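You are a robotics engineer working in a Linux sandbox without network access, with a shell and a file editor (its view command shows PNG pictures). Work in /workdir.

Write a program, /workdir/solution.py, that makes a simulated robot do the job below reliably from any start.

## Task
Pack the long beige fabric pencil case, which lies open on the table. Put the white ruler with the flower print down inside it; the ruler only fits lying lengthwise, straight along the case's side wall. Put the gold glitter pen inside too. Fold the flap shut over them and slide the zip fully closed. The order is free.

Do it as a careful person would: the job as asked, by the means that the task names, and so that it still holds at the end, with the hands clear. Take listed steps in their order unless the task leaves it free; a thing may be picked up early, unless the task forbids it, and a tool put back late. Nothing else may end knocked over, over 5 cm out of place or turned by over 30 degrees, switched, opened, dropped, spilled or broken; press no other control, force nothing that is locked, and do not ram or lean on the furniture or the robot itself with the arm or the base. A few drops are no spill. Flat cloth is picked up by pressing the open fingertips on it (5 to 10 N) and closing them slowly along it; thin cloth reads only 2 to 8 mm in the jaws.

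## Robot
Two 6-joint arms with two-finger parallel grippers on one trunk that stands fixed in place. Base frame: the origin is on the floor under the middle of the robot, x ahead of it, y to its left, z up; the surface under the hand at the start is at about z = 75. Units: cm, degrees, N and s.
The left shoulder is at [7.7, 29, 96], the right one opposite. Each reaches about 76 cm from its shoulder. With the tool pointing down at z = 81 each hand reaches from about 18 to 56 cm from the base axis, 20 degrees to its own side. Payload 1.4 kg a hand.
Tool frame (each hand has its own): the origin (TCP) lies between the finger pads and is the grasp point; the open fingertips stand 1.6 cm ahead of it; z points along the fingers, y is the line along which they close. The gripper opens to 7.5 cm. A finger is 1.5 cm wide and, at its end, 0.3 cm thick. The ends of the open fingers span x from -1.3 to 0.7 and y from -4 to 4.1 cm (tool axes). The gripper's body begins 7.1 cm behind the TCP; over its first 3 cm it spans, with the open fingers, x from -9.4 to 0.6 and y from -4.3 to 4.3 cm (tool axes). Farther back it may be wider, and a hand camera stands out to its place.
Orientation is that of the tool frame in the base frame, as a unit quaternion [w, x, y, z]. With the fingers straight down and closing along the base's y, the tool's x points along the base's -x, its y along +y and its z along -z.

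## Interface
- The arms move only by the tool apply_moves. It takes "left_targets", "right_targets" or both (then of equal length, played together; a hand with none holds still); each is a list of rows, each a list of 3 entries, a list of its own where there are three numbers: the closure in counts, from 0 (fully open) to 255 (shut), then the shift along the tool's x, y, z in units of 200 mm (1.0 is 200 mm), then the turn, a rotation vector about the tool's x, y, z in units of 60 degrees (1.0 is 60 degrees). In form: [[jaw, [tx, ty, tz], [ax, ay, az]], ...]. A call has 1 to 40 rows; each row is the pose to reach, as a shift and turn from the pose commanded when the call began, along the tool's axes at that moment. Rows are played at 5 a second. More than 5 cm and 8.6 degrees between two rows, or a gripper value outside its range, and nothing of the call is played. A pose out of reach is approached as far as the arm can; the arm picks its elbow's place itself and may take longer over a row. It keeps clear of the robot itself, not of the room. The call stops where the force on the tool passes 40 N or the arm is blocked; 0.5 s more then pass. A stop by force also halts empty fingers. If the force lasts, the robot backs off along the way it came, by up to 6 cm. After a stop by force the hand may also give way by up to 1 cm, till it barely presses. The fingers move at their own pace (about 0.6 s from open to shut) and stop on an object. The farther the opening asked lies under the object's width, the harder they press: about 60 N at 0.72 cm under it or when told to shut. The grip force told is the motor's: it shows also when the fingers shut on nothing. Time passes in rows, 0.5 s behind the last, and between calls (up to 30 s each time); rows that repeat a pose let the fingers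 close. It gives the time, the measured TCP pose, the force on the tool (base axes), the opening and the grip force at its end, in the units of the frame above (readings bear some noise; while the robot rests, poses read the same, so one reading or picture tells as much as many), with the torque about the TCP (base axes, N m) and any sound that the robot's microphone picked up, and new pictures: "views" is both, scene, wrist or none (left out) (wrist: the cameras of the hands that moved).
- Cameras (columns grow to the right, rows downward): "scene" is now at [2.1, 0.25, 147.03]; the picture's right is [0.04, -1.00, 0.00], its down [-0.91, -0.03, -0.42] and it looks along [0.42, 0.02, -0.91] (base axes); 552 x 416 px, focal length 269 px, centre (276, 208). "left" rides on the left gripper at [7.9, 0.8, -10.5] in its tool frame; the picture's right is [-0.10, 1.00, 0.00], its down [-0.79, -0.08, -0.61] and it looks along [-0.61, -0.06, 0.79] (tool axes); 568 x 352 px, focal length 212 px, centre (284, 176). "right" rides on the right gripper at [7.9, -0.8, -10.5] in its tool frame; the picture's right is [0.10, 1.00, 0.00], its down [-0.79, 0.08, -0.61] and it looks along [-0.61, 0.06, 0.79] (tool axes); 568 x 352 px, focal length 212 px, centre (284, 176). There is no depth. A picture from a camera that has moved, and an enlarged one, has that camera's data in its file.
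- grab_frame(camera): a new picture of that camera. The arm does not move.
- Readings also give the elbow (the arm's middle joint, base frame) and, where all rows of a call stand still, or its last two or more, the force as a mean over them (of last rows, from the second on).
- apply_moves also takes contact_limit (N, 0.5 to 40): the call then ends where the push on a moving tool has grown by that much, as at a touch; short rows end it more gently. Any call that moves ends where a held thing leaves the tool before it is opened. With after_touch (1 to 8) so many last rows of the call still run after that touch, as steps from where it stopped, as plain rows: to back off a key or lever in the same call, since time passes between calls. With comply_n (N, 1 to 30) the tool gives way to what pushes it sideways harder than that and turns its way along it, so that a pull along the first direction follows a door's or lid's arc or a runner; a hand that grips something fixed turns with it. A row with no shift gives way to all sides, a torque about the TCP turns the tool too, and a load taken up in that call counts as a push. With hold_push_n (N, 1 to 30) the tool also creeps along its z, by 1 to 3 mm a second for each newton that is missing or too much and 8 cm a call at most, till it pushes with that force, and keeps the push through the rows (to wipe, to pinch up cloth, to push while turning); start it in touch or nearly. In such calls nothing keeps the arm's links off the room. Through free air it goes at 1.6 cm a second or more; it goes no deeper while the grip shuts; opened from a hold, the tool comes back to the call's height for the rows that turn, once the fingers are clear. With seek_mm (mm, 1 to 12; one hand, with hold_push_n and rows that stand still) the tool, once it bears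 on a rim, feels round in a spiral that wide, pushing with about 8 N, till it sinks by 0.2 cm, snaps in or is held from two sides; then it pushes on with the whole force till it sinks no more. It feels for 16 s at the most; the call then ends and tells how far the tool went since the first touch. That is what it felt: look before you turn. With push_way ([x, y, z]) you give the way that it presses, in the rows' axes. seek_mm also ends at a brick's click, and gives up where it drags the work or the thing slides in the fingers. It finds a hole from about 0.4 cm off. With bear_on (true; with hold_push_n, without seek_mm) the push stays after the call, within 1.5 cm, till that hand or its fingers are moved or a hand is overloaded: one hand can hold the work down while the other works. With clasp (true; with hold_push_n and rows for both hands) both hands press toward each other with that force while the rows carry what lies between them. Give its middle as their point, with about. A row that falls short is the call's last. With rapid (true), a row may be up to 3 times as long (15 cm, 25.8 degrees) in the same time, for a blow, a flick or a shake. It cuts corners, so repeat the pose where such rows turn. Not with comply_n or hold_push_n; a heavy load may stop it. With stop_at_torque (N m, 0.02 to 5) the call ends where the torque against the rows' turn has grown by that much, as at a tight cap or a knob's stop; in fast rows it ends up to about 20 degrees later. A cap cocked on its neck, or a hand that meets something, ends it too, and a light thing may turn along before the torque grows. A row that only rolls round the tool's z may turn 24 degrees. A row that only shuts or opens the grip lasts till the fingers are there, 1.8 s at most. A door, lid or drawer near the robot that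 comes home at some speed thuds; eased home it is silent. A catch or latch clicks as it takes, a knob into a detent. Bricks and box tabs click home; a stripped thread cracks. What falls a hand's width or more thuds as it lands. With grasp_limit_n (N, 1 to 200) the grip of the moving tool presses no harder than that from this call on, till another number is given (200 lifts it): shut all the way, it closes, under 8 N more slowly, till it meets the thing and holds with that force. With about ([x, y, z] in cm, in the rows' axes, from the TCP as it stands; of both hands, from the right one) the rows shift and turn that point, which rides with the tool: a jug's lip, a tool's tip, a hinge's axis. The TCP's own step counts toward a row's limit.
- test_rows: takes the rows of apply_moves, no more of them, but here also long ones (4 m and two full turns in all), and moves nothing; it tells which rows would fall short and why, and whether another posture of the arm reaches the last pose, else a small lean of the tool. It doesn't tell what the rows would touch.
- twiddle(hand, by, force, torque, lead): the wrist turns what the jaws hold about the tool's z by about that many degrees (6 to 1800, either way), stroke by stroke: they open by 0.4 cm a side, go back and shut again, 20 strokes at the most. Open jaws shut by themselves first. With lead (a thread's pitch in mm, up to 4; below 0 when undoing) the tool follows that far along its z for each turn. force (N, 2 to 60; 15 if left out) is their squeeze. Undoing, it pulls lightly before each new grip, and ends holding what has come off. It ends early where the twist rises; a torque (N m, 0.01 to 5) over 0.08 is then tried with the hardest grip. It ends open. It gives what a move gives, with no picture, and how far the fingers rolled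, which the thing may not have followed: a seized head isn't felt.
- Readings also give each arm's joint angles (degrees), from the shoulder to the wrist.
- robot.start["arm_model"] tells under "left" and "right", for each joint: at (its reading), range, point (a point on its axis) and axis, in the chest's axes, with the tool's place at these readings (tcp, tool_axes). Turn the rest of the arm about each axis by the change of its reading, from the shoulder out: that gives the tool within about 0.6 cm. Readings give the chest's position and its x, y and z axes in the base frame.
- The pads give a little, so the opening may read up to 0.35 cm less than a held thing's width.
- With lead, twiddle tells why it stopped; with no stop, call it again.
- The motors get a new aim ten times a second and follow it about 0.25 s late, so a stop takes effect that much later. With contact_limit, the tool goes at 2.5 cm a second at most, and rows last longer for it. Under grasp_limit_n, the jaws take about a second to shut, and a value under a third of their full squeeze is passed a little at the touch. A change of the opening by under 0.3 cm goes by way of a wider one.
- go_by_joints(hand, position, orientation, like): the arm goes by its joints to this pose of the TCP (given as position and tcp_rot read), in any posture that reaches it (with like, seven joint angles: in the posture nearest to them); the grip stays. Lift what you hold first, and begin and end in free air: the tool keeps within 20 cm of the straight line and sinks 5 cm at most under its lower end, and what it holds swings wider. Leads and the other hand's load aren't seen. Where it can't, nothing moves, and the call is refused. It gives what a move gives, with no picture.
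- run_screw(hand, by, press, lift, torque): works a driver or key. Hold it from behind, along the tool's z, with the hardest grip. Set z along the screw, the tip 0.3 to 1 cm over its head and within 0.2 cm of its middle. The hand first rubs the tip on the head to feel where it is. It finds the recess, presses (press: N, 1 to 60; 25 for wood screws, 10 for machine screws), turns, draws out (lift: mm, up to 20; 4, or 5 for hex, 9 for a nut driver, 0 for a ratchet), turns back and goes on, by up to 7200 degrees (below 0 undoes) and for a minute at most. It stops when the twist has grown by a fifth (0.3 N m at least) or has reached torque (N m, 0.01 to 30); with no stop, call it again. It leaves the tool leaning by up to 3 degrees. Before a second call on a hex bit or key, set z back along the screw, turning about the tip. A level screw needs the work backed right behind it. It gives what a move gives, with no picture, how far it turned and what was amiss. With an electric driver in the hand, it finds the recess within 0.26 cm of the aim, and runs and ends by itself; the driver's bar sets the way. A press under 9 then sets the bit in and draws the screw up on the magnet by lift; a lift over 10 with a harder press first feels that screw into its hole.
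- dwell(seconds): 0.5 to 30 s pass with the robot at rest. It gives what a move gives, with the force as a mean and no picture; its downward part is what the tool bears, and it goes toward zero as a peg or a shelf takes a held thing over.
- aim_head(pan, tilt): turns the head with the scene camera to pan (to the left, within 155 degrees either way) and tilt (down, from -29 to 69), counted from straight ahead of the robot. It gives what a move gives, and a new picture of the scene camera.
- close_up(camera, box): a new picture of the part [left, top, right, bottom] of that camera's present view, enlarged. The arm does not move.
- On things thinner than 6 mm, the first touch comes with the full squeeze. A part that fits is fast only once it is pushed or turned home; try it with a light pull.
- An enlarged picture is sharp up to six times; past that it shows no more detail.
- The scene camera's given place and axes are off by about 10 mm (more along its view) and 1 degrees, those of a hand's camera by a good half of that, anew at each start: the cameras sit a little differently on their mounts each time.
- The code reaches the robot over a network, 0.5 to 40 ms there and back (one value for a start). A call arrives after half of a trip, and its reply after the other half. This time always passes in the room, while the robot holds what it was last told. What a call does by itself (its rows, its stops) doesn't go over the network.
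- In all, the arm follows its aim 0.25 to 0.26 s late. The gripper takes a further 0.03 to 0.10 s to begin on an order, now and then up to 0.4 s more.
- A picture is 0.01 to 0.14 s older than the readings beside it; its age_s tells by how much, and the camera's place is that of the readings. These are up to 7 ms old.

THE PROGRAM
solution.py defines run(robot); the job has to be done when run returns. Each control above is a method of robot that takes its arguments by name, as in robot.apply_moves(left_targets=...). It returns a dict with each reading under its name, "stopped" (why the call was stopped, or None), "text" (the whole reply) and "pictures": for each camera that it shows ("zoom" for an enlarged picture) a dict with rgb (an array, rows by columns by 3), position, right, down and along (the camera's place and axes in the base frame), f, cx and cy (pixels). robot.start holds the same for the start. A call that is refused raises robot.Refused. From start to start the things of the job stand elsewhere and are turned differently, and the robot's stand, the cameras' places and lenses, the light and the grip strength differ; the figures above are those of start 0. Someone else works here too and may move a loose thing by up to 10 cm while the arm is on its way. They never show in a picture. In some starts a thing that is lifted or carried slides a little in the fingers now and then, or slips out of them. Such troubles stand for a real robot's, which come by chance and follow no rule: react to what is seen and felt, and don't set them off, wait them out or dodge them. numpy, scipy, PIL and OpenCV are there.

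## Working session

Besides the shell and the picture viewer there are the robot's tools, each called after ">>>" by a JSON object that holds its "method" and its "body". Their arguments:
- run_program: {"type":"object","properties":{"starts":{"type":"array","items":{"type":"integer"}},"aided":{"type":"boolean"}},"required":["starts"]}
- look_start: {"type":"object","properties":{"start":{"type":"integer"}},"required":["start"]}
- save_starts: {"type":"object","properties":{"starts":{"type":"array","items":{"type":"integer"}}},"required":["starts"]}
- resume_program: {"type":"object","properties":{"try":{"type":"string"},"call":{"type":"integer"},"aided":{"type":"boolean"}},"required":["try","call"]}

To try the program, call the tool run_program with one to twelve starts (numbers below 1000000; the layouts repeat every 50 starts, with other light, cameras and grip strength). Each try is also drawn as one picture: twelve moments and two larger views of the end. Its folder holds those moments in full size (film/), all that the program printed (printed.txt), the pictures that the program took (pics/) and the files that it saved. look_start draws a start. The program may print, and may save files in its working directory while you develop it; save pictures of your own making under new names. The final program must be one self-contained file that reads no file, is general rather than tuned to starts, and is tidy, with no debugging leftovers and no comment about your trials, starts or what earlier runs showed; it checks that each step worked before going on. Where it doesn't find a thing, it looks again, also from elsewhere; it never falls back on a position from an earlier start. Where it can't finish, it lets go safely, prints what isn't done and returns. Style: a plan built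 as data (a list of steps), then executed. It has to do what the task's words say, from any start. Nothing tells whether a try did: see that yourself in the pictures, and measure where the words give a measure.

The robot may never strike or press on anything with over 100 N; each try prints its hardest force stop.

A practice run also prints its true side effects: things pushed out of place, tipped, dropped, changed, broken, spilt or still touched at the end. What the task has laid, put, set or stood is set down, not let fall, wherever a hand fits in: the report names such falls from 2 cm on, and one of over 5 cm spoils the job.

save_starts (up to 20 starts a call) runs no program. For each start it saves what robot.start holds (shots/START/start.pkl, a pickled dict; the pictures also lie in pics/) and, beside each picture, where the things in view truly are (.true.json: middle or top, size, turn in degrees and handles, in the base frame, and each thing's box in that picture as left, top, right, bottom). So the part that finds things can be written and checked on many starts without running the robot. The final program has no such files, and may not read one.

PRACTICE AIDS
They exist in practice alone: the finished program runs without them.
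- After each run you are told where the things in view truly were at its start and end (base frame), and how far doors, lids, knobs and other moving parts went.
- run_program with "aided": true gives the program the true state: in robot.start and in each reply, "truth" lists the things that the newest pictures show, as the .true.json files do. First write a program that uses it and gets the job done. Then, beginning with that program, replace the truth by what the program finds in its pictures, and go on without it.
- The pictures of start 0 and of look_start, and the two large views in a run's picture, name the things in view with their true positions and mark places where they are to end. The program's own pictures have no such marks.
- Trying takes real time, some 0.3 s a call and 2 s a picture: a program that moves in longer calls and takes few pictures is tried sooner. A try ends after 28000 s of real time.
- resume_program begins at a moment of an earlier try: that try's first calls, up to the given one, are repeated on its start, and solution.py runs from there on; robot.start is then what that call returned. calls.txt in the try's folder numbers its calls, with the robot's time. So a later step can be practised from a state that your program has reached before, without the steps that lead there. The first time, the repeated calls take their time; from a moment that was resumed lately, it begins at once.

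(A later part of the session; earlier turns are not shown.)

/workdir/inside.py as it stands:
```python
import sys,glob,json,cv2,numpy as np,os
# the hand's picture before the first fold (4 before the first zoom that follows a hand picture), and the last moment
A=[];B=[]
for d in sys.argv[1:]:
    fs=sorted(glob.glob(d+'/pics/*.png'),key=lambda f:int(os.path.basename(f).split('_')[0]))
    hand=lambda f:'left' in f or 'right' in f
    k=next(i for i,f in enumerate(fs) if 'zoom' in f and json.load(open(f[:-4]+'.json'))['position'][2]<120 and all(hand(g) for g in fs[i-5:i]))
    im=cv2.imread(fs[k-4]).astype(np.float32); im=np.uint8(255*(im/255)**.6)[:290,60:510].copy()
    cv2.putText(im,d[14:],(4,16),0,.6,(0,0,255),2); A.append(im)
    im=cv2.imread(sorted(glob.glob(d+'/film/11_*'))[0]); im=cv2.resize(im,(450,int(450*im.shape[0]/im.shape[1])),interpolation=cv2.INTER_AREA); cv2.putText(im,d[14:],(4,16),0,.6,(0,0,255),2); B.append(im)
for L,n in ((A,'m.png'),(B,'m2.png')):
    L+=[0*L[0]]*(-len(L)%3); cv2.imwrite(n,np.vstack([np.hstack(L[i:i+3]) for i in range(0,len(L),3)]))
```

>>> {"method": "run_program", "body": {"starts": [1628,1630,1633,1635,1637,1638,1639,1640,1643,1644,1645,1646]}}

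```text
start 1628: the program ran to its end; ended at 534 s after 315 calls; force stops 0; side effects: none; picture: runs/073_start1628/film.png
truly, at the start (base frame, cm): floral ruler middle [47.6, 26.9, 75.1], turned 105.0 degrees; pencil case top [38.1, 3.2, 75.3], turned 172.0 degrees; glitter pen middle [31.6, -14.2, 75.6], turned -121.0 degrees; pencil case flap middle [38.5, 6.3, 78.9], turned to 110.0 degrees (shut 0.0, open 110.0); key ring middle [27.2, 5.1, 76.9], turned to -0.2 degrees (shut -5.0, open 110.0); pencil case middle [38.1, 3.2, 77.0], turned 172.0 degrees; rubber stamp middle [55.0, 49.0, 78.9], turned -90.0 degrees; stapler arm middle [55.5, 63.8, 79.1], turned to -0.0 degrees (shut 0.0, open 9.0); zebra bookmark middle [58.3, -12.2, 76.5], turned -90.0 degrees; stapler middle [55.5, 64.0, 76.6], turned -84.0 degrees; bird bookmark middle [60.2, -6.6, 76.5], turned -90.0 degrees; wrapped craft mat middle [58.1, -23.9, 75.1], turned -91.0 degrees
truly, at the end (base frame, cm): pencil case top [37.2, 3.6, 75.3], turned 173.0 degrees; pencil case flap middle [37.3, 4.8, 78.7], turned to 0.1 degrees (shut 0.0, open 110.0); pencil case zip middle [28.8, 4.7, 79.5], slid to 0.0 (shut 0.0, open 16.0); rubber stamp middle [55.0, 49.0, 78.9], turned -90.0 degrees; stapler arm middle [55.5, 63.8, 79.1], turned to -0.0 degrees (shut 0.0, open 9.0); clear sticky note pack middle [56.7, -53.0, 75.2], turned -90.0 degrees; stapler middle [55.5, 64.0, 76.6], turned -84.0 degrees
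truly, parts that move: pencil case flap turns from 0 (shut) to 110 (open) degrees: 110 at the start, -0 to 110 on the way, 0.1 at the end; key ring turns from -5 (shut) to 110 (open) degrees: -0.2 at the start, -5 to -0.2 on the way, -5 at the end; stapler arm turns from 0 (shut) to 9 (open) degrees: -0 at the start, -0 to -0 on the way, -0 at the end; pencil case zip slides from 0 (shut) to 160 (open) mm: 160 at the start, -0 to 160 on the way, 0 at the end; pen button slides from 0 (shut) to 4 (open) mm: -0 at the start, -0 to -0 on the way, -0 at the end; letter scale tare button slides from 0 (shut) to 2 (open) mm: -0 at the start, -0 to -0 on the way, -0 at the end
Trying to close the zip: the slider has not moved on
Trying to close the zip: the slider has not moved on
The ruler and the pen are in the case, and its zip is closed.

start 1630: the program ran to its end; ended at 301 s after 189 calls; force stops 0; side effects: none; picture: runs/073_start1630/film.png
truly, at the start (base frame, cm): floral ruler middle [53.0, 30.7, 75.1], turned -9.0 degrees; pencil case top [54.4, 12.3, 75.3], turned -147.0 degrees; glitter pen middle [45.8, -6.6, 75.6], turned 118.0 degrees; pencil case flap middle [52.7, 15.0, 78.9], turned to 110.0 degrees (shut 0.0, open 110.0); key ring middle [44.9, 6.5, 76.9], turned to -0.2 degrees (shut -5.0, open 110.0); pencil case middle [54.4, 12.3, 77.0], turned -147.0 degrees
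truly, at the end (base frame, cm): floral ruler middle [54.0, 12.7, 75.4], turned 122.0 degrees; pencil case top [54.0, 12.1, 75.3], turned -148.0 degrees; pencil case flap middle [53.4, 13.2, 78.7], turned to 0.3 degrees (shut 0.0, open 110.0); pencil case zip middle [46.9, 7.6, 79.5], slid to 0.0 (shut 0.0, open 16.0)
truly, parts that move: pencil case flap turns from 0 (shut) to 110 (open) degrees: 110 at the start, -0 to 110 on the way, 0.3 at the end; key ring turns from -5 (shut) to 110 (open) degrees: -0.2 at the start, -3.9 to -0.2 on the way, -3.9 at the end; pencil case zip slides from 0 (shut) to 160 (open) mm: 160 at the start, -0 to 160 on the way, 0 at the end; pen button slides from 0 (shut) to 4 (open) mm: -0 at the start, -0 to -0 on the way, -0 at the end; letter scale tare button slides from 0 (shut) to 2 (open) mm: -0 at the start, -0 to -0 on the way, -0 at the end; stapler arm turns from 0 (shut) to 9 (open) degrees: -0 at the start, -0 to -0 on the way, -0 at the end
The ruler and the pen are in the case, and its zip is closed.

start 1633: the program ran to its end; ended at 313 s after 193 calls; force stops 0; side effects: none; picture: runs/073_start1633/film.png
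truly, at the start (base frame, cm): floral ruler middle [47.6, 26.7, 75.1], turned 19.0 degrees; pencil case top [48.1, -5.5, 75.3], turned 161.0 degrees; glitter pen middle [55.4, -26.2, 75.6], turned -73.0 degrees; pencil case flap middle [49.1, -2.5, 78.9], turned to 110.0 degrees (shut 0.0, open 110.0); key ring middle [37.7, -1.6, 76.9], turned to -0.2 degrees (shut -5.0, open 110.0); pencil case middle [48.1, -5.5, 77.0], turned 161.0 degrees
truly, at the end (base frame, cm): pencil case top [47.9, -5.2, 75.3], turned 163.0 degrees; pencil case flap middle [48.2, -4.0, 78.7], turned to -0.0 degrees (shut 0.0, open 110.0); pencil case zip middle [39.8, -2.8, 79.5], slid to -0.0 (shut 0.0, open 16.0)
truly, parts that move: pencil case flap turns from 0 (shut) to 110 (open) degrees: 110 at the start, -0 to 110 on the way, -0 at the end; key ring turns from -5 (shut) to 110 (open) degrees: -0.2 at the start, -3.3 to -0.2 on the way, -3.3 at the end; pencil case zip slides from 0 (shut) to 160 (open) mm: 160 at the start, -0 to 160 on the way, -0 at the end; pen button slides from 0 (shut) to 4 (open) mm: -0 at the start, -0 to -0 on the way, -0 at the end; stapler arm turns from 0 (shut) to 9 (open) degrees: -0 at the start, -0 to -0 on the way, -0 at the end; letter scale tare button slides from 0 (shut) to 2 (open) mm: -0 at the start, -0 to -0 on the way, -0 at the end
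The ruler and the pen are in the case, and its zip is closed.

start 1635: the program ran to its end; ended at 302 s after 172 calls; force stops 0; side effects: none; picture: runs/073_start1635/film.png
truly, at the start (base frame, cm): floral ruler middle [37.8, 23.9, 75.1], turned 152.0 degrees; pencil case top [42.0, -7.0, 75.3], turned -160.0 degrees; glitter pen middle [45.4, -20.9, 75.6], turned 178.0 degrees; pencil case flap middle [40.9, -4.0, 78.9], turned to 110.0 degrees (shut 0.0, open 110.0); key ring middle [31.4, -10.4, 76.9], turned to -0.2 degrees (shut -5.0, open 110.0); pencil case middle [42.0, -7.0, 77.0], turned -160.0 degrees; zebra bookmark middle [63.3, -17.2, 76.5], turned -90.0 degrees; bird bookmark middle [65.2, -11.6, 76.5], turned -90.0 degrees; wrapped craft mat middle [63.1, -28.9, 75.1], turned -91.0 degrees; wrapped notebook middle [67.4, -15.1, 75.8], turned -90.0 degrees
truly, at the end (base frame, cm): pencil case top [41.7, -6.7, 75.3], turned -160.0 degrees; pencil case flap middle [41.3, -5.6, 78.7], turned to -0.0 degrees (shut 0.0, open 110.0); pencil case zip middle [33.8, -9.7, 79.5], slid to 0.0 (shut 0.0, open 16.0); rubber stamp middle [60.0, 44.0, 78.9], turned -90.0 degrees; stapler arm middle [60.5, 58.8, 79.1], turned to -0.0 degrees (shut 0.0, open 9.0); stapler middle [60.5, 59.0, 76.6], turned -84.0 degrees
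truly, parts that move: pencil case flap turns from 0 (shut) to 110 (open) degrees: 110 at the start, -0 to 110 on the way, -0 at the end; key ring turns from -5 (shut) to 110 (open) degrees: -0.2 at the start, -3.5 to -0.2 on the way, -3.5 at the end; stapler arm turns from 0 (shut) to 9 (open) degrees: -0 at the start, -0 to -0 on the way, -0 at the end; pencil case zip slides from 0 (shut) to 160 (open) mm: 160 at the start, -0 to 160 on the way, 0 at the end; pen button slides from 0 (shut) to 4 (open) mm: -0 at the start, -0 to -0 on the way, -0 at the end
The ruler and the pen are in the case, and its zip is closed.

start 1637: the program ran to its end; ended at 1578 s after 1106 calls; force stops 0; side effects: pencil case tipped; pencil case was pushed out of place; picture: runs/073_start1637/film.png
truly, at the start (base frame, cm): floral ruler middle [58.1, 26.3, 75.1], turned 25.0 degrees; pencil case top [40.5, 0.5, 75.3], turned -142.0 degrees; glitter pen middle [45.2, -22.2, 75.6], turned -5.0 degrees; pencil case flap middle [38.5, 3.0, 78.9], turned to 110.0 degrees (shut 0.0, open 110.0); key ring middle [31.5, -6.0, 76.9], turned to -0.2 degrees (shut -5.0, open 110.0); pencil case middle [40.5, 0.5, 77.0], turned -142.0 degrees; rubber stamp middle [65.0, 44.0, 78.9], turned -90.0 degrees; zebra bookmark middle [68.3, -17.2, 76.5], turned -90.0 degrees
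truly, at the end (base frame, cm): floral ruler middle [42.2, 2.0, 75.4], turned 75.0 degrees; pencil case top [41.4, -0.7, 79.2], turned 174.0 degrees; pencil case flap middle [41.2, -2.6, 75.9], turned to 9.2 degrees (shut 0.0, open 110.0)
truly, parts that move: pencil case flap turns from 0 (shut) to 110 (open) degrees: 110 at the start, -0 to 110 on the way, 9.2 at the end; key ring turns from -5 (shut) to 110 (open) degrees: -0.2 at the start, -4.7 to 14.6 on the way, 14.6 at the end; pencil case zip slides from 0 (shut) to 160 (open) mm: 160 at the start, 10.7 to 160 on the way, 10.7 at the end; pen button slides from 0 (shut) to 4 (open) mm: -0 at the start, -0 to -0 on the way, -0 at the end; stapler arm turns from 0 (shut) to 9 (open) degrees: -0 at the start, -0 to -0 on the way, -0 at the end; letter scale tare button slides from 0 (shut) to 2 (open) mm: -0 at the start, -0 to -0 on the way, -0 at the end
Trying to close the zip: the right arm stopped short: out of reach
Trying to close the zip: the case is not where it was
Trying to close the zip: the case is not where it was
Trying to close the zip: the case is not where it was
Trying to close the zip: the fingers missed the slider
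Trying to close the zip: the case is not where it was
Trying to close the zip: the case is not where it was
Trying to close the zip: the case is not where it was
Trying to close the zip: the fingers missed the slider
Trying to close the zip: the fingers missed the slider
Trying to close the zip: the fingers missed the slider
Trying to close the zip: the fingers missed the slider
Trying to close the zip: the fingers missed the slider
Trying to close the zip: the fingers missed the slider
Trying to close the zip: the fingers missed the slider
Trying to close the zip: the fingers missed the slider
Not done: close the zip; leave the case in its place

start 1638: the program ran to its end; ended at 325 s after 196 calls; force stops 0; side effects: none; picture: runs/073_start1638/film.png
truly, at the start (base frame, cm): floral ruler middle [31.6, 18.9, 75.1], turned 105.0 degrees; pencil case top [47.0, 11.9, 75.3], turned 89.0 degrees; glitter pen middle [33.8, -8.7, 75.6], turned 94.0 degrees; pencil case flap middle [50.2, 11.8, 78.9], turned to 110.0 degrees (shut 0.0, open 110.0); pencil case zip middle [46.8, 4.3, 79.5], slid to 16.0 (shut 0.0, open 16.0); key ring middle [47.5, 23.0, 76.9], turned to -0.2 degrees (shut -5.0, open 110.0); pencil case middle [47.0, 11.9, 77.0], turned 89.0 degrees; tape dispenser middle [66.0, 16.5, 78.6], turned -4.0 degrees; zebra bookmark middle [58.3, -12.2, 76.5], turned -90.0 degrees; bird bookmark middle [60.2, -6.6, 76.5], turned -90.0 degrees; rubber stamp middle [55.0, 49.0, 78.9], turned -90.0 degrees; wrapped notebook middle [62.4, -10.1, 75.8], turned -90.0 degrees; wrapped craft mat middle [58.1, -23.9, 75.1], turned -91.0 degrees
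truly, at the end (base frame, cm): pencil case top [46.9, 11.8, 75.3], turned 88.0 degrees; pencil case flap middle [48.1, 11.8, 78.7], turned to 1.6 degrees (shut 0.0, open 110.0); pencil case zip middle [47.1, 20.3, 79.5], slid to 0.0 (shut 0.0, open 16.0); rubber stamp middle [55.0, 49.0, 78.9], turned -90.0 degrees; stapler arm middle [55.5, 63.8, 79.1], turned to -0.0 degrees (shut 0.0, open 9.0); stapler middle [55.5, 64.0, 76.6], turned -84.0 degrees; key ring middle [47.6, 22.8, 76.7], turned to -4.3 degrees (shut -5.0, open 110.0); clear sticky note pack middle [56.7, -53.0, 75.2], turned -90.0 degrees
truly, parts that move: pencil case flap turns from 0 (shut) to 110 (open) degrees: 110 at the start, -0 to 110 on the way, 1.6 at the end; pencil case zip slides from 0 (shut) to 160 (open) mm: 160 at the start, -0 to 160 on the way, 0 at the end; key ring turns from -5 (shut) to 110 (open) degrees: -0.2 at the start, -4.3 to -0.2 on the way, -4.3 at the end; stapler arm turns from 0 (shut) to 9 (open) degrees: -0 at the start, -0 to -0 on the way, -0 at the end; pen button slides from 0 (shut) to 4 (open) mm: -0 at the start, -0 to -0 on the way, -0 at the end; letter scale tare button slides from 0 (shut) to 2 (open) mm: -0 at the start, -0 to -0 on the way, -0 at the end
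The ruler and the pen are in the case, and its zip is closed.

start 1639: the program ran to its end; ended at 329 s after 183 calls; force stops 0; side effects: none; picture: runs/073_start1639/film.png
truly, at the start (base frame, cm): floral ruler middle [36.7, 18.8, 75.1], turned 48.0 degrees; pencil case top [43.0, -0.6, 75.3], turned 169.0 degrees; glitter pen middle [45.0, -13.3, 75.6], turned -107.0 degrees; pencil case flap middle [43.6, 2.5, 78.9], turned to 110.0 degrees (shut 0.0, open 110.0); key ring middle [32.2, 1.9, 76.9], turned to -0.2 degrees (shut -5.0, open 110.0); pencil case middle [43.0, -0.6, 77.0], turned 169.0 degrees
truly, at the end (base frame, cm): floral ruler middle [42.8, 0.4, 75.4], turned -99.0 degrees; pencil case top [42.9, -0.1, 75.3], turned 171.0 degrees; pencil case flap middle [43.1, 1.1, 78.7], turned to 0.1 degrees (shut 0.0, open 110.0); pencil case zip middle [34.5, 1.2, 79.5], slid to -0.0 (shut 0.0, open 16.0); rubber stamp middle [60.0, 49.0, 78.9], turned -90.0 degrees
truly, parts that move: pencil case flap turns from 0 (shut) to 110 (open) degrees: 110 at the start, -0 to 110 on the way, 0.1 at the end; key ring turns from -5 (shut) to 110 (open) degrees: -0.2 at the start, -3.4 to -0.2 on the way, -3.4 at the end; pencil case zip slides from 0 (shut) to 160 (open) mm: 160 at the start, -0 to 160 on the way, -0 at the end; pen button slides from 0 (shut) to 4 (open) mm: -0 at the start, -0 to -0 on the way, -0 at the end; letter scale tare button slides from 0 (shut) to 2 (open) mm: -0 at the start, -0 to -0 on the way, -0 at the end; stapler arm turns from 0 (shut) to 9 (open) degrees: -0 at the start, -0 to -0 on the way, -0 at the end
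The ruler and the pen are in the case, and its zip is closed.

start 1640: the program ran to its end; ended at 423 s after 253 calls; force stops 0; side effects: none; picture: runs/073_start1640/film.png
truly, at the start (base frame, cm): floral ruler middle [38.9, 12.5, 75.1], turned -169.0 degrees; pencil case top [45.0, -9.4, 75.3], turned 127.0 degrees; glitter pen middle [47.0, -32.9, 75.6], turned -144.0 degrees; pencil case flap middle [47.5, -7.5, 78.9], turned to 110.0 degrees (shut 0.0, open 110.0); pencil case middle [45.0, -9.4, 77.0], turned 127.0 degrees; key ring middle [38.6, -0.4, 76.9], turned to -0.2 degrees (shut -5.0, open 110.0); rubber stamp middle [60.0, 39.0, 78.9], turned -90.0 degrees; zebra bookmark middle [63.3, -22.2, 76.5], turned -90.0 degrees; stapler arm middle [60.5, 53.8, 79.1], turned to -0.0 degrees (shut 0.0, open 9.0); bird bookmark middle [65.2, -16.6, 76.5], turned -90.0 degrees; wrapped craft mat middle [63.1, -33.9, 75.1], turned -91.0 degrees; stapler middle [60.5, 54.0, 76.6], turned -84.0 degrees; wrapped notebook middle [67.4, -20.1, 75.8], turned -90.0 degrees
truly, at the end (base frame, cm): pencil case top [44.7, -9.3, 75.3], turned 127.0 degrees; pencil case flap middle [45.6, -8.6, 78.7], turned to -0.0 degrees (shut 0.0, open 110.0); pencil case zip middle [39.5, -2.6, 79.5], slid to 0.0 (shut 0.0, open 16.0); stapler arm middle [60.5, 53.8, 79.1], turned to -0.0 degrees (shut 0.0, open 9.0)
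truly, parts that move: pencil case flap turns from 0 (shut) to 110 (open) degrees: 110 at the start, -0 to 110 on the way, -0 at the end; key ring turns from -5 (shut) to 110 (open) degrees: -0.2 at the start, -4.7 to -0.2 on the way, -4.7 at the end; stapler arm turns from 0 (shut) to 9 (open) degrees: -0 at the start, -0 to -0 on the way, -0 at the end; pencil case zip slides from 0 (shut) to 160 (open) mm: 160 at the start, -0 to 160 on the way, 0 at the end; pen button slides from 0 (shut) to 4 (open) mm: -0 at the start, -0 to -0 on the way, -0 at the end
Trying to close the zip: the slider has not moved on
The ruler and the pen are in the case, and its zip is closed.

start 1643: the program ran to its end; ended at 353 s after 216 calls; force stops 0; side effects: none; picture: runs/073_start1643/film.png
truly, at the start (base frame, cm): floral ruler middle [32.5, 8.4, 75.1], turned 37.0 degrees; pencil case top [46.7, 6.3, 75.3], turned -81.0 degrees; glitter pen middle [39.5, -23.6, 75.6], turned -59.0 degrees; pencil case flap middle [43.6, 5.8, 78.9], turned to 110.0 degrees (shut 0.0, open 110.0); pencil case middle [46.7, 6.3, 77.0], turned -81.0 degrees; key ring middle [48.1, -4.7, 76.9], turned to -0.2 degrees (shut -5.0, open 110.0); zebra bookmark middle [58.3, -12.1, 76.5], turned -90.0 degrees; bird bookmark middle [60.2, -6.5, 76.5], turned -90.0 degrees; tape dispenser middle [66.0, 16.5, 78.6], turned -4.0 degrees; wrapped craft mat middle [58.1, -23.9, 75.1], turned -91.0 degrees; wrapped notebook middle [62.4, -10.1, 75.8], turned -90.0 degrees
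truly, at the end (base frame, cm): pencil case top [46.9, 5.5, 75.3], turned -79.0 degrees; pencil case flap middle [45.7, 5.3, 78.7], turned to -0.0 degrees (shut 0.0, open 110.0); pencil case zip middle [48.6, -2.8, 79.5], slid to 0.0 (shut 0.0, open 16.0); rubber stamp middle [55.0, 49.0, 78.9], turned -90.0 degrees; stapler arm middle [55.5, 63.9, 79.1], turned to -0.0 degrees (shut 0.0, open 9.0); clear sticky note pack middle [56.7, -53.0, 75.2], turned -90.0 degrees; stapler middle [55.5, 64.0, 76.6], turned -84.0 degrees
truly, parts that move: pencil case flap turns from 0 (shut) to 110 (open) degrees: 110 at the start, -0 to 110 on the way, -0 at the end; key ring turns from -5 (shut) to 110 (open) degrees: -0.2 at the start, -4.2 to -0.2 on the way, -4.2 at the end; stapler arm turns from 0 (shut) to 9 (open) degrees: -0 at the start, -0 to -0 on the way, -0 at the end; pencil case zip slides from 0 (shut) to 160 (open) mm: 160 at the start, -0 to 160 on the way, 0 at the end; pen button slides from 0 (shut) to 4 (open) mm: -0 at the start, -0 to -0 on the way, -0 at the end; letter scale tare button slides from 0 (shut) to 2 (open) mm: -0 at the start, -0 to -0 on the way, -0 at the end
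Trying to put the pen into the case: the pen is not where it was
The ruler and the pen are in the case, and its zip is closed.

start 1644: the program ran to its end; ended at 330 s after 201 calls; force stops 0; side effects: none; picture: runs/073_start1644/film.png
truly, at the start (base frame, cm): floral ruler middle [32.6, 23.4, 75.1], turned 162.0 degrees; pencil case top [46.1, 8.4, 75.3], turned -139.0 degrees; glitter pen middle [44.7, -11.4, 75.6], turned -58.0 degrees; pencil case flap middle [44.0, 10.8, 78.9], turned to 110.0 degrees (shut 0.0, open 110.0); key ring middle [37.5, 1.4, 76.9], turned to -0.2 degrees (shut -5.0, open 110.0); pencil case middle [46.1, 8.4, 77.0], turned -139.0 degrees; zebra bookmark middle [63.3, -17.2, 76.5], turned -90.0 degrees; bird bookmark middle [65.2, -11.6, 76.5], turned -90.0 degrees; rubber stamp middle [60.0, 44.0, 78.9], turned -90.0 degrees; wrapped notebook middle [67.4, -15.1, 75.8], turned -90.0 degrees; wrapped craft mat middle [63.1, -28.9, 75.1], turned -91.0 degrees
truly, at the end (base frame, cm): floral ruler middle [45.1, 8.2, 75.4], turned -48.0 degrees; pencil case top [45.3, 7.9, 75.3], turned -138.0 degrees; pencil case flap middle [44.5, 8.8, 78.7], turned to -0.0 degrees (shut 0.0, open 110.0); pencil case zip middle [39.1, 2.1, 79.5], slid to 0.0 (shut 0.0, open 16.0); rubber stamp middle [60.0, 44.0, 78.9], turned -90.0 degrees; stapler arm middle [60.5, 58.8, 79.1], turned to -0.0 degrees (shut 0.0, open 9.0); stapler middle [60.5, 59.0, 76.6], turned -84.0 degrees
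truly, parts that move: pencil case flap turns from 0 (shut) to 110 (open) degrees: 110 at the start, -0 to 110 on the way, -0 at the end; key ring turns from -5 (shut) to 110 (open) degrees: -0.2 at the start, -3.8 to -0.2 on the way, -3.8 at the end; stapler arm turns from 0 (shut) to 9 (open) degrees: -0 at the start, -0 to -0 on the way, -0 at the end; pencil case zip slides from 0 (shut) to 160 (open) mm: 160 at the start, -0 to 160 on the way, 0 at the end; pen button slides from 0 (shut) to 4 (open) mm: -0 at the start, -0 to -0 on the way, -0 at the end; letter scale tare button slides from 0 (shut) to 2 (open) mm: -0 at the start, -0 to -0 on the way, -0 at the end
Trying to put the pen into the case: the pen is not where it was
The ruler and the pen are in the case, and its zip is closed.

start 1645: the program ran to its end; ended at 450 s after 264 calls; force stops 0; side effects: none; picture: runs/073_start1645/film.png
truly, at the start (base frame, cm): floral ruler middle [41.2, 8.8, 75.1], turned -42.0 degrees; pencil case top [39.1, -11.9, 75.3], turned 115.0 degrees; glitter pen middle [39.2, -34.8, 75.6], turned -108.0 degrees; pencil case flap middle [42.0, -10.6, 78.9], turned to 110.0 degrees (shut 0.0, open 110.0); pencil case middle [39.1, -11.9, 77.0], turned 115.0 degrees; key ring middle [34.7, -1.7, 76.9], turned to -0.2 degrees (shut -5.0, open 110.0); rubber stamp middle [55.0, 39.0, 78.9], turned -90.0 degrees; stapler arm middle [55.5, 53.8, 79.1], turned to -0.0 degrees (shut 0.0, open 9.0); stapler middle [55.5, 54.0, 76.6], turned -84.0 degrees; zebra bookmark middle [58.3, -22.2, 76.5], turned -90.0 degrees; bird bookmark middle [60.2, -16.6, 76.5], turned -90.0 degrees; wrapped craft mat middle [58.1, -33.9, 75.1], turned -91.0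 degrees; wrapped notebook middle [62.4, -20.1, 75.8], turned -90.0 degrees; rose badge blank middle [56.0, 67.5, 75.3], turned -90.0 degrees
truly, at the end (base frame, cm): pencil case top [39.0, -11.8, 75.3], turned 115.0 degrees; pencil case flap middle [40.2, -11.3, 78.7], turned to -0.0 degrees (shut 0.0, open 110.0); pencil case zip middle [35.5, -4.2, 79.5], slid to 0.0 (shut 0.0, open 16.0); stapler arm middle [55.5, 53.8, 79.1], turned to -0.0 degrees (shut 0.0, open 9.0); bear sticky note pack middle [57.6, -43.0, 75.2], turned -90.0 degrees; clear sticky note pack middle [56.7, -63.0, 75.2], turned -90.0 degrees; cat index tab pack middle [59.6, -50.7, 75.2], turned -89.0 degrees; stapler middle [55.5, 54.0, 76.6], turned -84.0 degrees; rubber stamp middle [55.0, 39.0, 78.9], turned -90.0 degrees; wrapped craft mat middle [58.1, -33.9, 75.1], turned -91.0 degrees
truly, parts that move: pencil case flap turns from 0 (shut) to 110 (open) degrees: 110 at the start, -0 to 110 on the way, -0 at the end; key ring turns from -5 (shut) to 110 (open) degrees: -0.2 at the start, -5 to -0.2 on the way, -5 at the end; stapler arm turns from 0 (shut) to 9 (open) degrees: -0 at the start, -0 to -0 on the way, -0 at the end; pencil case zip slides from 0 (shut) to 160 (open) mm: 160 at the start, -0 to 160 on the way, 0 at the end; pen button slides from 0 (shut) to 4 (open) mm: -0 at the start, -0 to -0 on the way, -0 at the end; top pedestal drawer slides from 0 (shut) to 455 (open) mm: 0 at the start, 0 to 0 on the way, 0 at the end; letter scale tare button slides from 0 (shut) to 2 (open) mm: -0 at the start, -0 to -0 on the way, -0 at the end
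Trying to close the zip: the slider has not moved on
The ruler and the pen are in the case, and its zip is closed.

start 1646: the program ran to its end; ended at 345 s after 206 calls; force stops 0; side effects: none; picture: runs/073_start1646/film.png
truly, at the start (base frame, cm): floral ruler middle [37.1, 18.6, 75.1], turned 124.0 degrees; pencil case top [43.7, 7.4, 75.3], turned -175.0 degrees; glitter pen middle [33.5, -10.8, 75.6], turned 99.0 degrees; pencil case flap middle [43.4, 10.6, 78.9], turned to 110.0 degrees (shut 0.0, open 110.0); key ring middle [32.6, 6.7, 76.9], turned to -0.2 degrees (shut -5.0, open 110.0); pencil case middle [43.7, 7.4, 77.0], turned -175.0 degrees
truly, at the end (base frame, cm): floral ruler middle [42.5, 7.5, 75.4], turned -85.0 degrees; pencil case top [42.7, 7.0, 75.3], turned -175.0 degrees; pencil case flap middle [42.6, 8.2, 78.7], turned to 0.2 degrees (shut 0.0, open 110.0); pencil case zip middle [34.3, 6.2, 79.5], slid to 0.0 (shut 0.0, open 16.0); rubber stamp middle [60.0, 44.0, 78.9], turned -90.0 degrees; stapler arm middle [60.5, 58.8, 79.1], turned to -0.0 degrees (shut 0.0, open 9.0); stapler middle [60.5, 59.0, 76.6], turned -84.0 degrees
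truly, parts that move: pencil case flap turns from 0 (shut) to 110 (open) degrees: 110 at the start, -0 to 110 on the way, 0.2 at the end; key ring turns from -5 (shut) to 110 (open) degrees: -0.2 at the start, -3.7 to -0.2 on the way, -3.7 at the end; stapler arm turns from 0 (shut) to 9 (open) degrees: -0 at the start, -0 to -0 on the way, -0 at the end; pencil case zip slides from 0 (shut) to 160 (open) mm: 160 at the start, -0 to 160 on the way, 0 at the end; pen button slides from 0 (shut) to 4 (open) mm: -0 at the start, -0 to -0 on the way, -0 at the end; letter scale tare button slides from 0 (shut) to 2 (open) mm: -0 at the start, -0 to -0 on the way, -0 at the end
Trying to put the pen into the case: the pen is not where it was
The ruler and the pen are in the case, and its zip is closed.
```

```bash
cd /workdir; timeout 100 python inside.py runs/073_* 2>&1 | tail -15; grep -n "^def \|^class " solution.py | sed -n '60,140p'; sed -n '/^def close_zip/,$p' solution.py
```

```text
987:def clearance(job, pose, gap):
993:def clear_of_ring(job, name):
1001:def room_around(job, name, pose):
1009:def over_thing(along, z, pitch, lean):
1014:def opening(name, lying, lean):
1019:def rate_pick(job, arm, name, lying, along, pitch, lean=0):
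1029:def pick(job, arm, name, flip, along, pitch, lean=0):
1060:def pick_anyhow(job, name):
1072:def clutter(job, spot, eye=None):
1081:def brink(job, pose):
1086:def set_down(job, arm, rate=lambda spot: 0):
1114:def tip_ruler_over(job):
1130:def choose_way(job, name, puts):
1147:def on_edge(giver):
1152:def face_grip(pitch):
1157:def meeting_place(job, giver, gives, taker, takes):
1175:def pinch_faces(arm, grip):
1191:def check_face(job, view, ruler):
1199:def take_ruler(job, giver, flip, pitch, taker_pitch):
1234:def slot(case, roll, flip):
1239:def ruler_path(case, roll, flip):
1246:def pen_path(case, roll, flip):
1252:def put_in(job, arm, path, gaps, lean):
1274:def pack_ruler(job):
1294:def pack_pen(job):
1327:class Station:
1374:def stations(job, arms, stances, spots, force):
1381:def covered(view, case):
1388:def expected_slider(job):
1394:def fold_flap(job):
1422:def side_views(job):
1438:def slider_signs(view, case, xs):
1454:def find_slider(job):
1479:def plan_stretch(job, start):
1505:def draw_slider(job, start):
1538:def close_zip(job):
1549:def put_back(job):
1576:def clear_hands(job):
1607:def attempt(job, task, step, tries, remedies):
1619:def run(robot):
def close_zip(job):
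    """Closes the zip stretch by stretch, until the slider has been drawn against its stop and is seen there."""
    x = find_slider(job)
    while True:
        start, stopped = x, draw_slider(job, x)
        x = find_slider(job)
        require(x > min(start + 1, ZIP_SHUT - 0.9), 'the slider has not moved on')
        if stopped and (x > ZIP_SHUT - 0.45 or x < start + 0.2):
            return


def put_back(job):
    """Looks whether the work has pushed the case away from its place, and if so lifts it back there."""
    for _ in range(3):
        distance, angle = apart(job.places['case'], job.home)
        if distance < 3 and angle < 15:
            return
        found = stations(job, job.arms, [(cost, stance) for cost, stance in UPRIGHT if abs(stance[2, 1]) < 0.2],
                         [(0, 0, 8.5), (0, 0, 1.0)], PRESS / 8)
        require(found, 'the case is out of reach')
        station = max(found, key=lambda way: way.rating + way.arm.ease([job.home @ shift(z=2) @ way.stance]))
        arm, home = station.arm, job.home @ shift(z=1) @ station.stance
        job.other(arm).park()
        station.go_over(0, 0)
        arm.settle(station.at(0, 0, 5.5))
        arm.line(station.at(0, 0, 1), step=1.0)
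        arm.grip(0, 10)
        require(arm.gap > 4, 'the fingers missed the case')
        arm.line(station.at(0, 0, 2), shift(z=1) @ home, shift(z=-0.3) @ home, step=1.0, free=False)
        arm.grip(7.5)
        station.rise()
        job.places['case'] = job.home
        station.go_over(0, 0)
    raise Trouble('the case is out of its place')


# ---------------------------------------- the plan

def clear_hands(job):
    """Lays down what the hands still hold, and takes them away from the things."""
    job.reply = job.robot.dwell(seconds=0.5)
    for arm in job.arms:
        if arm.load and not arm.holds:
            job.places[arm.load], arm.load = arm.pose @ arm.held, None
    for arm in sorted(job.arms, key=lambda arm: arm.load is not None):
        with contextlib.suppress(Trouble):
            if arm.height(arm.pose) < 13:
                if not arm.load and arm.gap > 0.05:
                    arm.grip(arm.gap + 0.7)
                arm.goal = arm.pose
                arm.line(arm.goal, shift(z=0.3) @ arm.goal, arm.goal @ shift(z=-5), step=1.0, free=False)
        with contextlib.suppress(Trouble):
            arm.line(shift(z=max(CARRY_HEIGHT - arm.height(arm.goal), 0)) @ arm.goal)
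        if arm.load:
            set_down(job, arm)
        arm.park()


# What each step is for, the step, how many tries it gets, and what is done before a new try.
PLAN = [('find the case, the ruler and the pen', survey, 4, [clear_hands]),
        ('measure the arms against the case', calibrate, 4, [clear_hands, survey]),
        ('put the ruler into the case', pack_ruler, 25, [clear_hands, tip_ruler_over, survey]),
        ('put the pen into the case', pack_pen, 15, [clear_hands, survey]),
        ('fold the flap shut', fold_flap, 4, [clear_hands, survey]),
        ('close the zip', close_zip, 16, [clear_hands, survey, fold_flap]),
        ('leave the case in its place', put_back, 3, [clear_hands, survey]),
        ('take the hands away', clear_hands, 4, [])]


def attempt(job, task, step, tries, remedies):
    """Does a step; after a trouble it applies the remedies and tries again."""
    for count in range(tries):
        try:
            for action in (remedies if count else []) + [step]:
                action(job)
            return True
        except (Trouble, job.robot.Refused) as trouble:
            print(f'Trying to {task}: {trouble}')
    return False


def run(robot):
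    job = Job(robot)
    for index, entry in enumerate(PLAN):
        if not attempt(job, *entry):
            attempt(job, *PLAN[-1])
            print('Not done:', '; '.join(task for task, *_ in PLAN[index:-1]))
            return
    print('The ruler and the pen are in the case, and its zip is closed.')
```

View /workdir/runs/073_start1637/film.png

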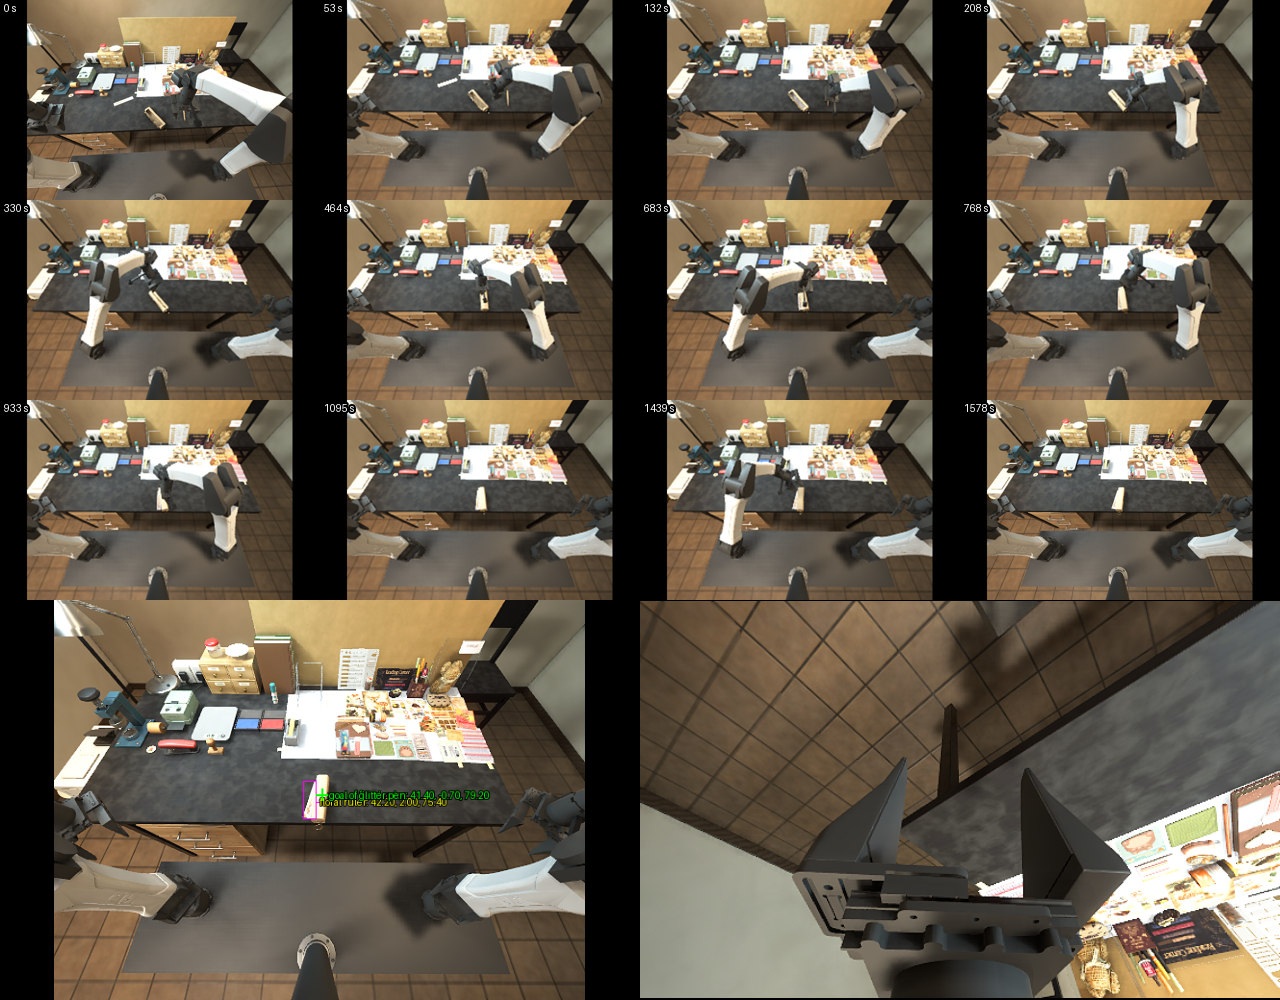

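```bash
cd /workdir; sed -n '135,260p' runs/073_start1637/calls.txt | cut -c1-170; ls runs/073_start1637/pics | grep png | sed -n '1,110p' | tr '\n' ' '
```

```text
135 217.7 s apply_moves
136 219.1 s apply_moves
137 220.0 s apply_moves
138 221.9 s apply_moves
139 224.1 s apply_moves
140 225.8 s apply_moves
141 227.6 s apply_moves
142 228.5 s apply_moves
143 229.8 s apply_moves
144 231.2 s apply_moves
145 235.1 s apply_moves
146 236.9 s apply_moves
147 240.2 s apply_moves
148 246.8 s apply_moves
149 246.9 s grab_frame
150 247.1 s close_up
151 253.6 s apply_moves
152 257.4 s apply_moves
153 257.4 s grab_frame
154 257.6 s close_up
155 262.7 s apply_moves
156 262.7 s grab_frame
157 266.6 s apply_moves
158 267.5 s apply_moves
159 268.3 s apply_moves
160 269.2 s apply_moves
161 270.5 s apply_moves
162 271.2 s apply_moves
163 273.0 s apply_moves
164 276.7 s apply_moves
165 276.8 s grab_frame
166 280.0 s apply_moves
167 281.2 s apply_moves
168 281.9 s apply_moves
169 282.6 s apply_moves
170 284.0 s apply_moves
171 284.9 s apply_moves
172 286.9 s apply_moves
173 289.0 s apply_moves
174 291.5 s apply_moves
175 294.1 s apply_moves
176 297.0 s apply_moves
177 298.2 s apply_moves
178 299.5 s apply_moves
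179 300.9 s apply_moves
180 304.6 s apply_moves
181 306.3 s apply_moves
182 310.1 s apply_moves
183 316.7 s apply_moves
184 316.7 s grab_frame
185 316.9 s close_up
186 326.1 s apply_moves
187 329.8 s apply_moves
188 329.8 s grab_frame
189 333.7 s apply_moves
190 334.6 s apply_moves
191 335.9 s apply_moves
192 336.7 s apply_moves
193 338.2 s apply_moves
194 342.0 s apply_moves
195 342.0 s grab_frame
196 345.2 s apply_moves
197 346.2 s apply_moves
198 346.9 s apply_moves
199 348.0 s dwell
200 348.7 s apply_moves
201 349.4 s apply_moves
202 353.2 s apply_moves
203 354.5 s apply_moves
204 356.5 s apply_moves
205 357.2 s apply_moves
206 360.9 s apply_moves
207 362.0 s aim_head
208 362.1 s close_up
209 362.3 s close_up
210 362.5 s close_up
211 362.7 s close_up
212 366.5 s apply_moves
213 366.5 s grab_frame
214 367.9 s apply_moves
215 368.7 s apply_moves
216 369.4 s apply_moves
217 370.1 s apply_moves
218 371.7 s apply_moves
219 372.7 s apply_moves
220 373.9 s apply_moves
221 374.8 s apply_moves
222 375.5 s apply_moves
223 379.6 s apply_moves
224 381.2 s apply_moves
225 382.7 s apply_moves
226 383.6 s apply_moves
227 383.7 s grab_frame
228 385.0 s dwell
229 386.1 s apply_moves
230 388.1 s apply_moves
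231 388.8 s apply_moves
232 392.5 s apply_moves
233 393.3 s apply_moves
234 394.3 s aim_head
235 394.4 s close_up
236 394.6 s close_up
237 394.8 s close_up
238 395.1 s close_up
239 395.3 s close_up
240 395.4 s close_up
241 400.0 s apply_moves
242 400.0 s grab_frame
243 401.2 s apply_moves
244 402.0 s apply_moves
245 402.8 s apply_moves
246 403.5 s apply_moves
247 405.1 s apply_moves
248 406.3 s apply_moves
249 407.5 s apply_moves
250 408.3 s apply_moves
251 409.6 s apply_moves
252 411.8 s apply_moves
253 413.1 s apply_moves
254 414.6 s apply_moves
255 415.4 s apply_moves
256 415.4 s grab_frame
257 419.6 s apply_moves
258 420.5 s apply_moves
259 421.2 s apply_moves
260 422.0 s apply_moves
000_left.png 000_right.png 000_scene.png 004_scene.png 005_zoom.png 006_zoom.png 007_zoom.png 008_zoom.png 009_zoom.png 010_zoom.png 011_zoom.png 014_left.png 016_left.png 019_left.png 021_left.png 024_left.png 028_right.png 030_right.png 033_right.png 035_right.png 038_right.png 045_left.png 050_left.png 062_left.png 073_left.png 077_right.png 090_right.png 092_right.png 1009_scene.png 1010_zoom.png 1011_zoom.png 1012_zoom.png 1013_zoom.png 1014_zoom.png 1015_zoom.png 1016_zoom.png 1017_zoom.png 1018_zoom.png 1019_zoom.png 1020_zoom.png 1021_zoom.png 1023_right.png 1035_right.png 1045_right.png 1047_right.png 1048_zoom.png 1051_left.png 1052_zoom.png 1054_left.png 1055_zoom.png 1058_right.png 1059_zoom.png 105_right.png 1063_left.png 1072_right.png 1086_scene.png 1087_zoom.png 1088_zoom.png 1089_zoom.png 1090_zoom.png 1091_zoom.png 1092_zoom.png 1093_zoom.png 1094_zoom.png 1095_zoom.png 1096_zoom.png 1097_zoom.png 1098_zoom.png 1100_right.png 1114_right.png 1125_right.png 1127_right.png 1128_zoom.png 1131_left.png 1132_zoom.png 1134_left.png 1135_zoom.png 1137_left.png 1146_right.png 117_left.png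 133_left.png 145_left.png 147_left.png 148_zoom.png 152_right.png 160_left.png 179_right.png 180_zoom.png 183_left.png 184_zoom.png 187_left.png 197_right.png 218_right.png 219_zoom.png 223_left.png 230_right.png 243_scene.png 244_zoom.png 245_zoom.png 246_zoom.png 247_zoom.png 249_left.png 264_left.png 271_scene.png 272_zoom.png 273_zoom.png 274_zoom.png 275_zoom.png 276_zoom.png 277_zoom.png 
```

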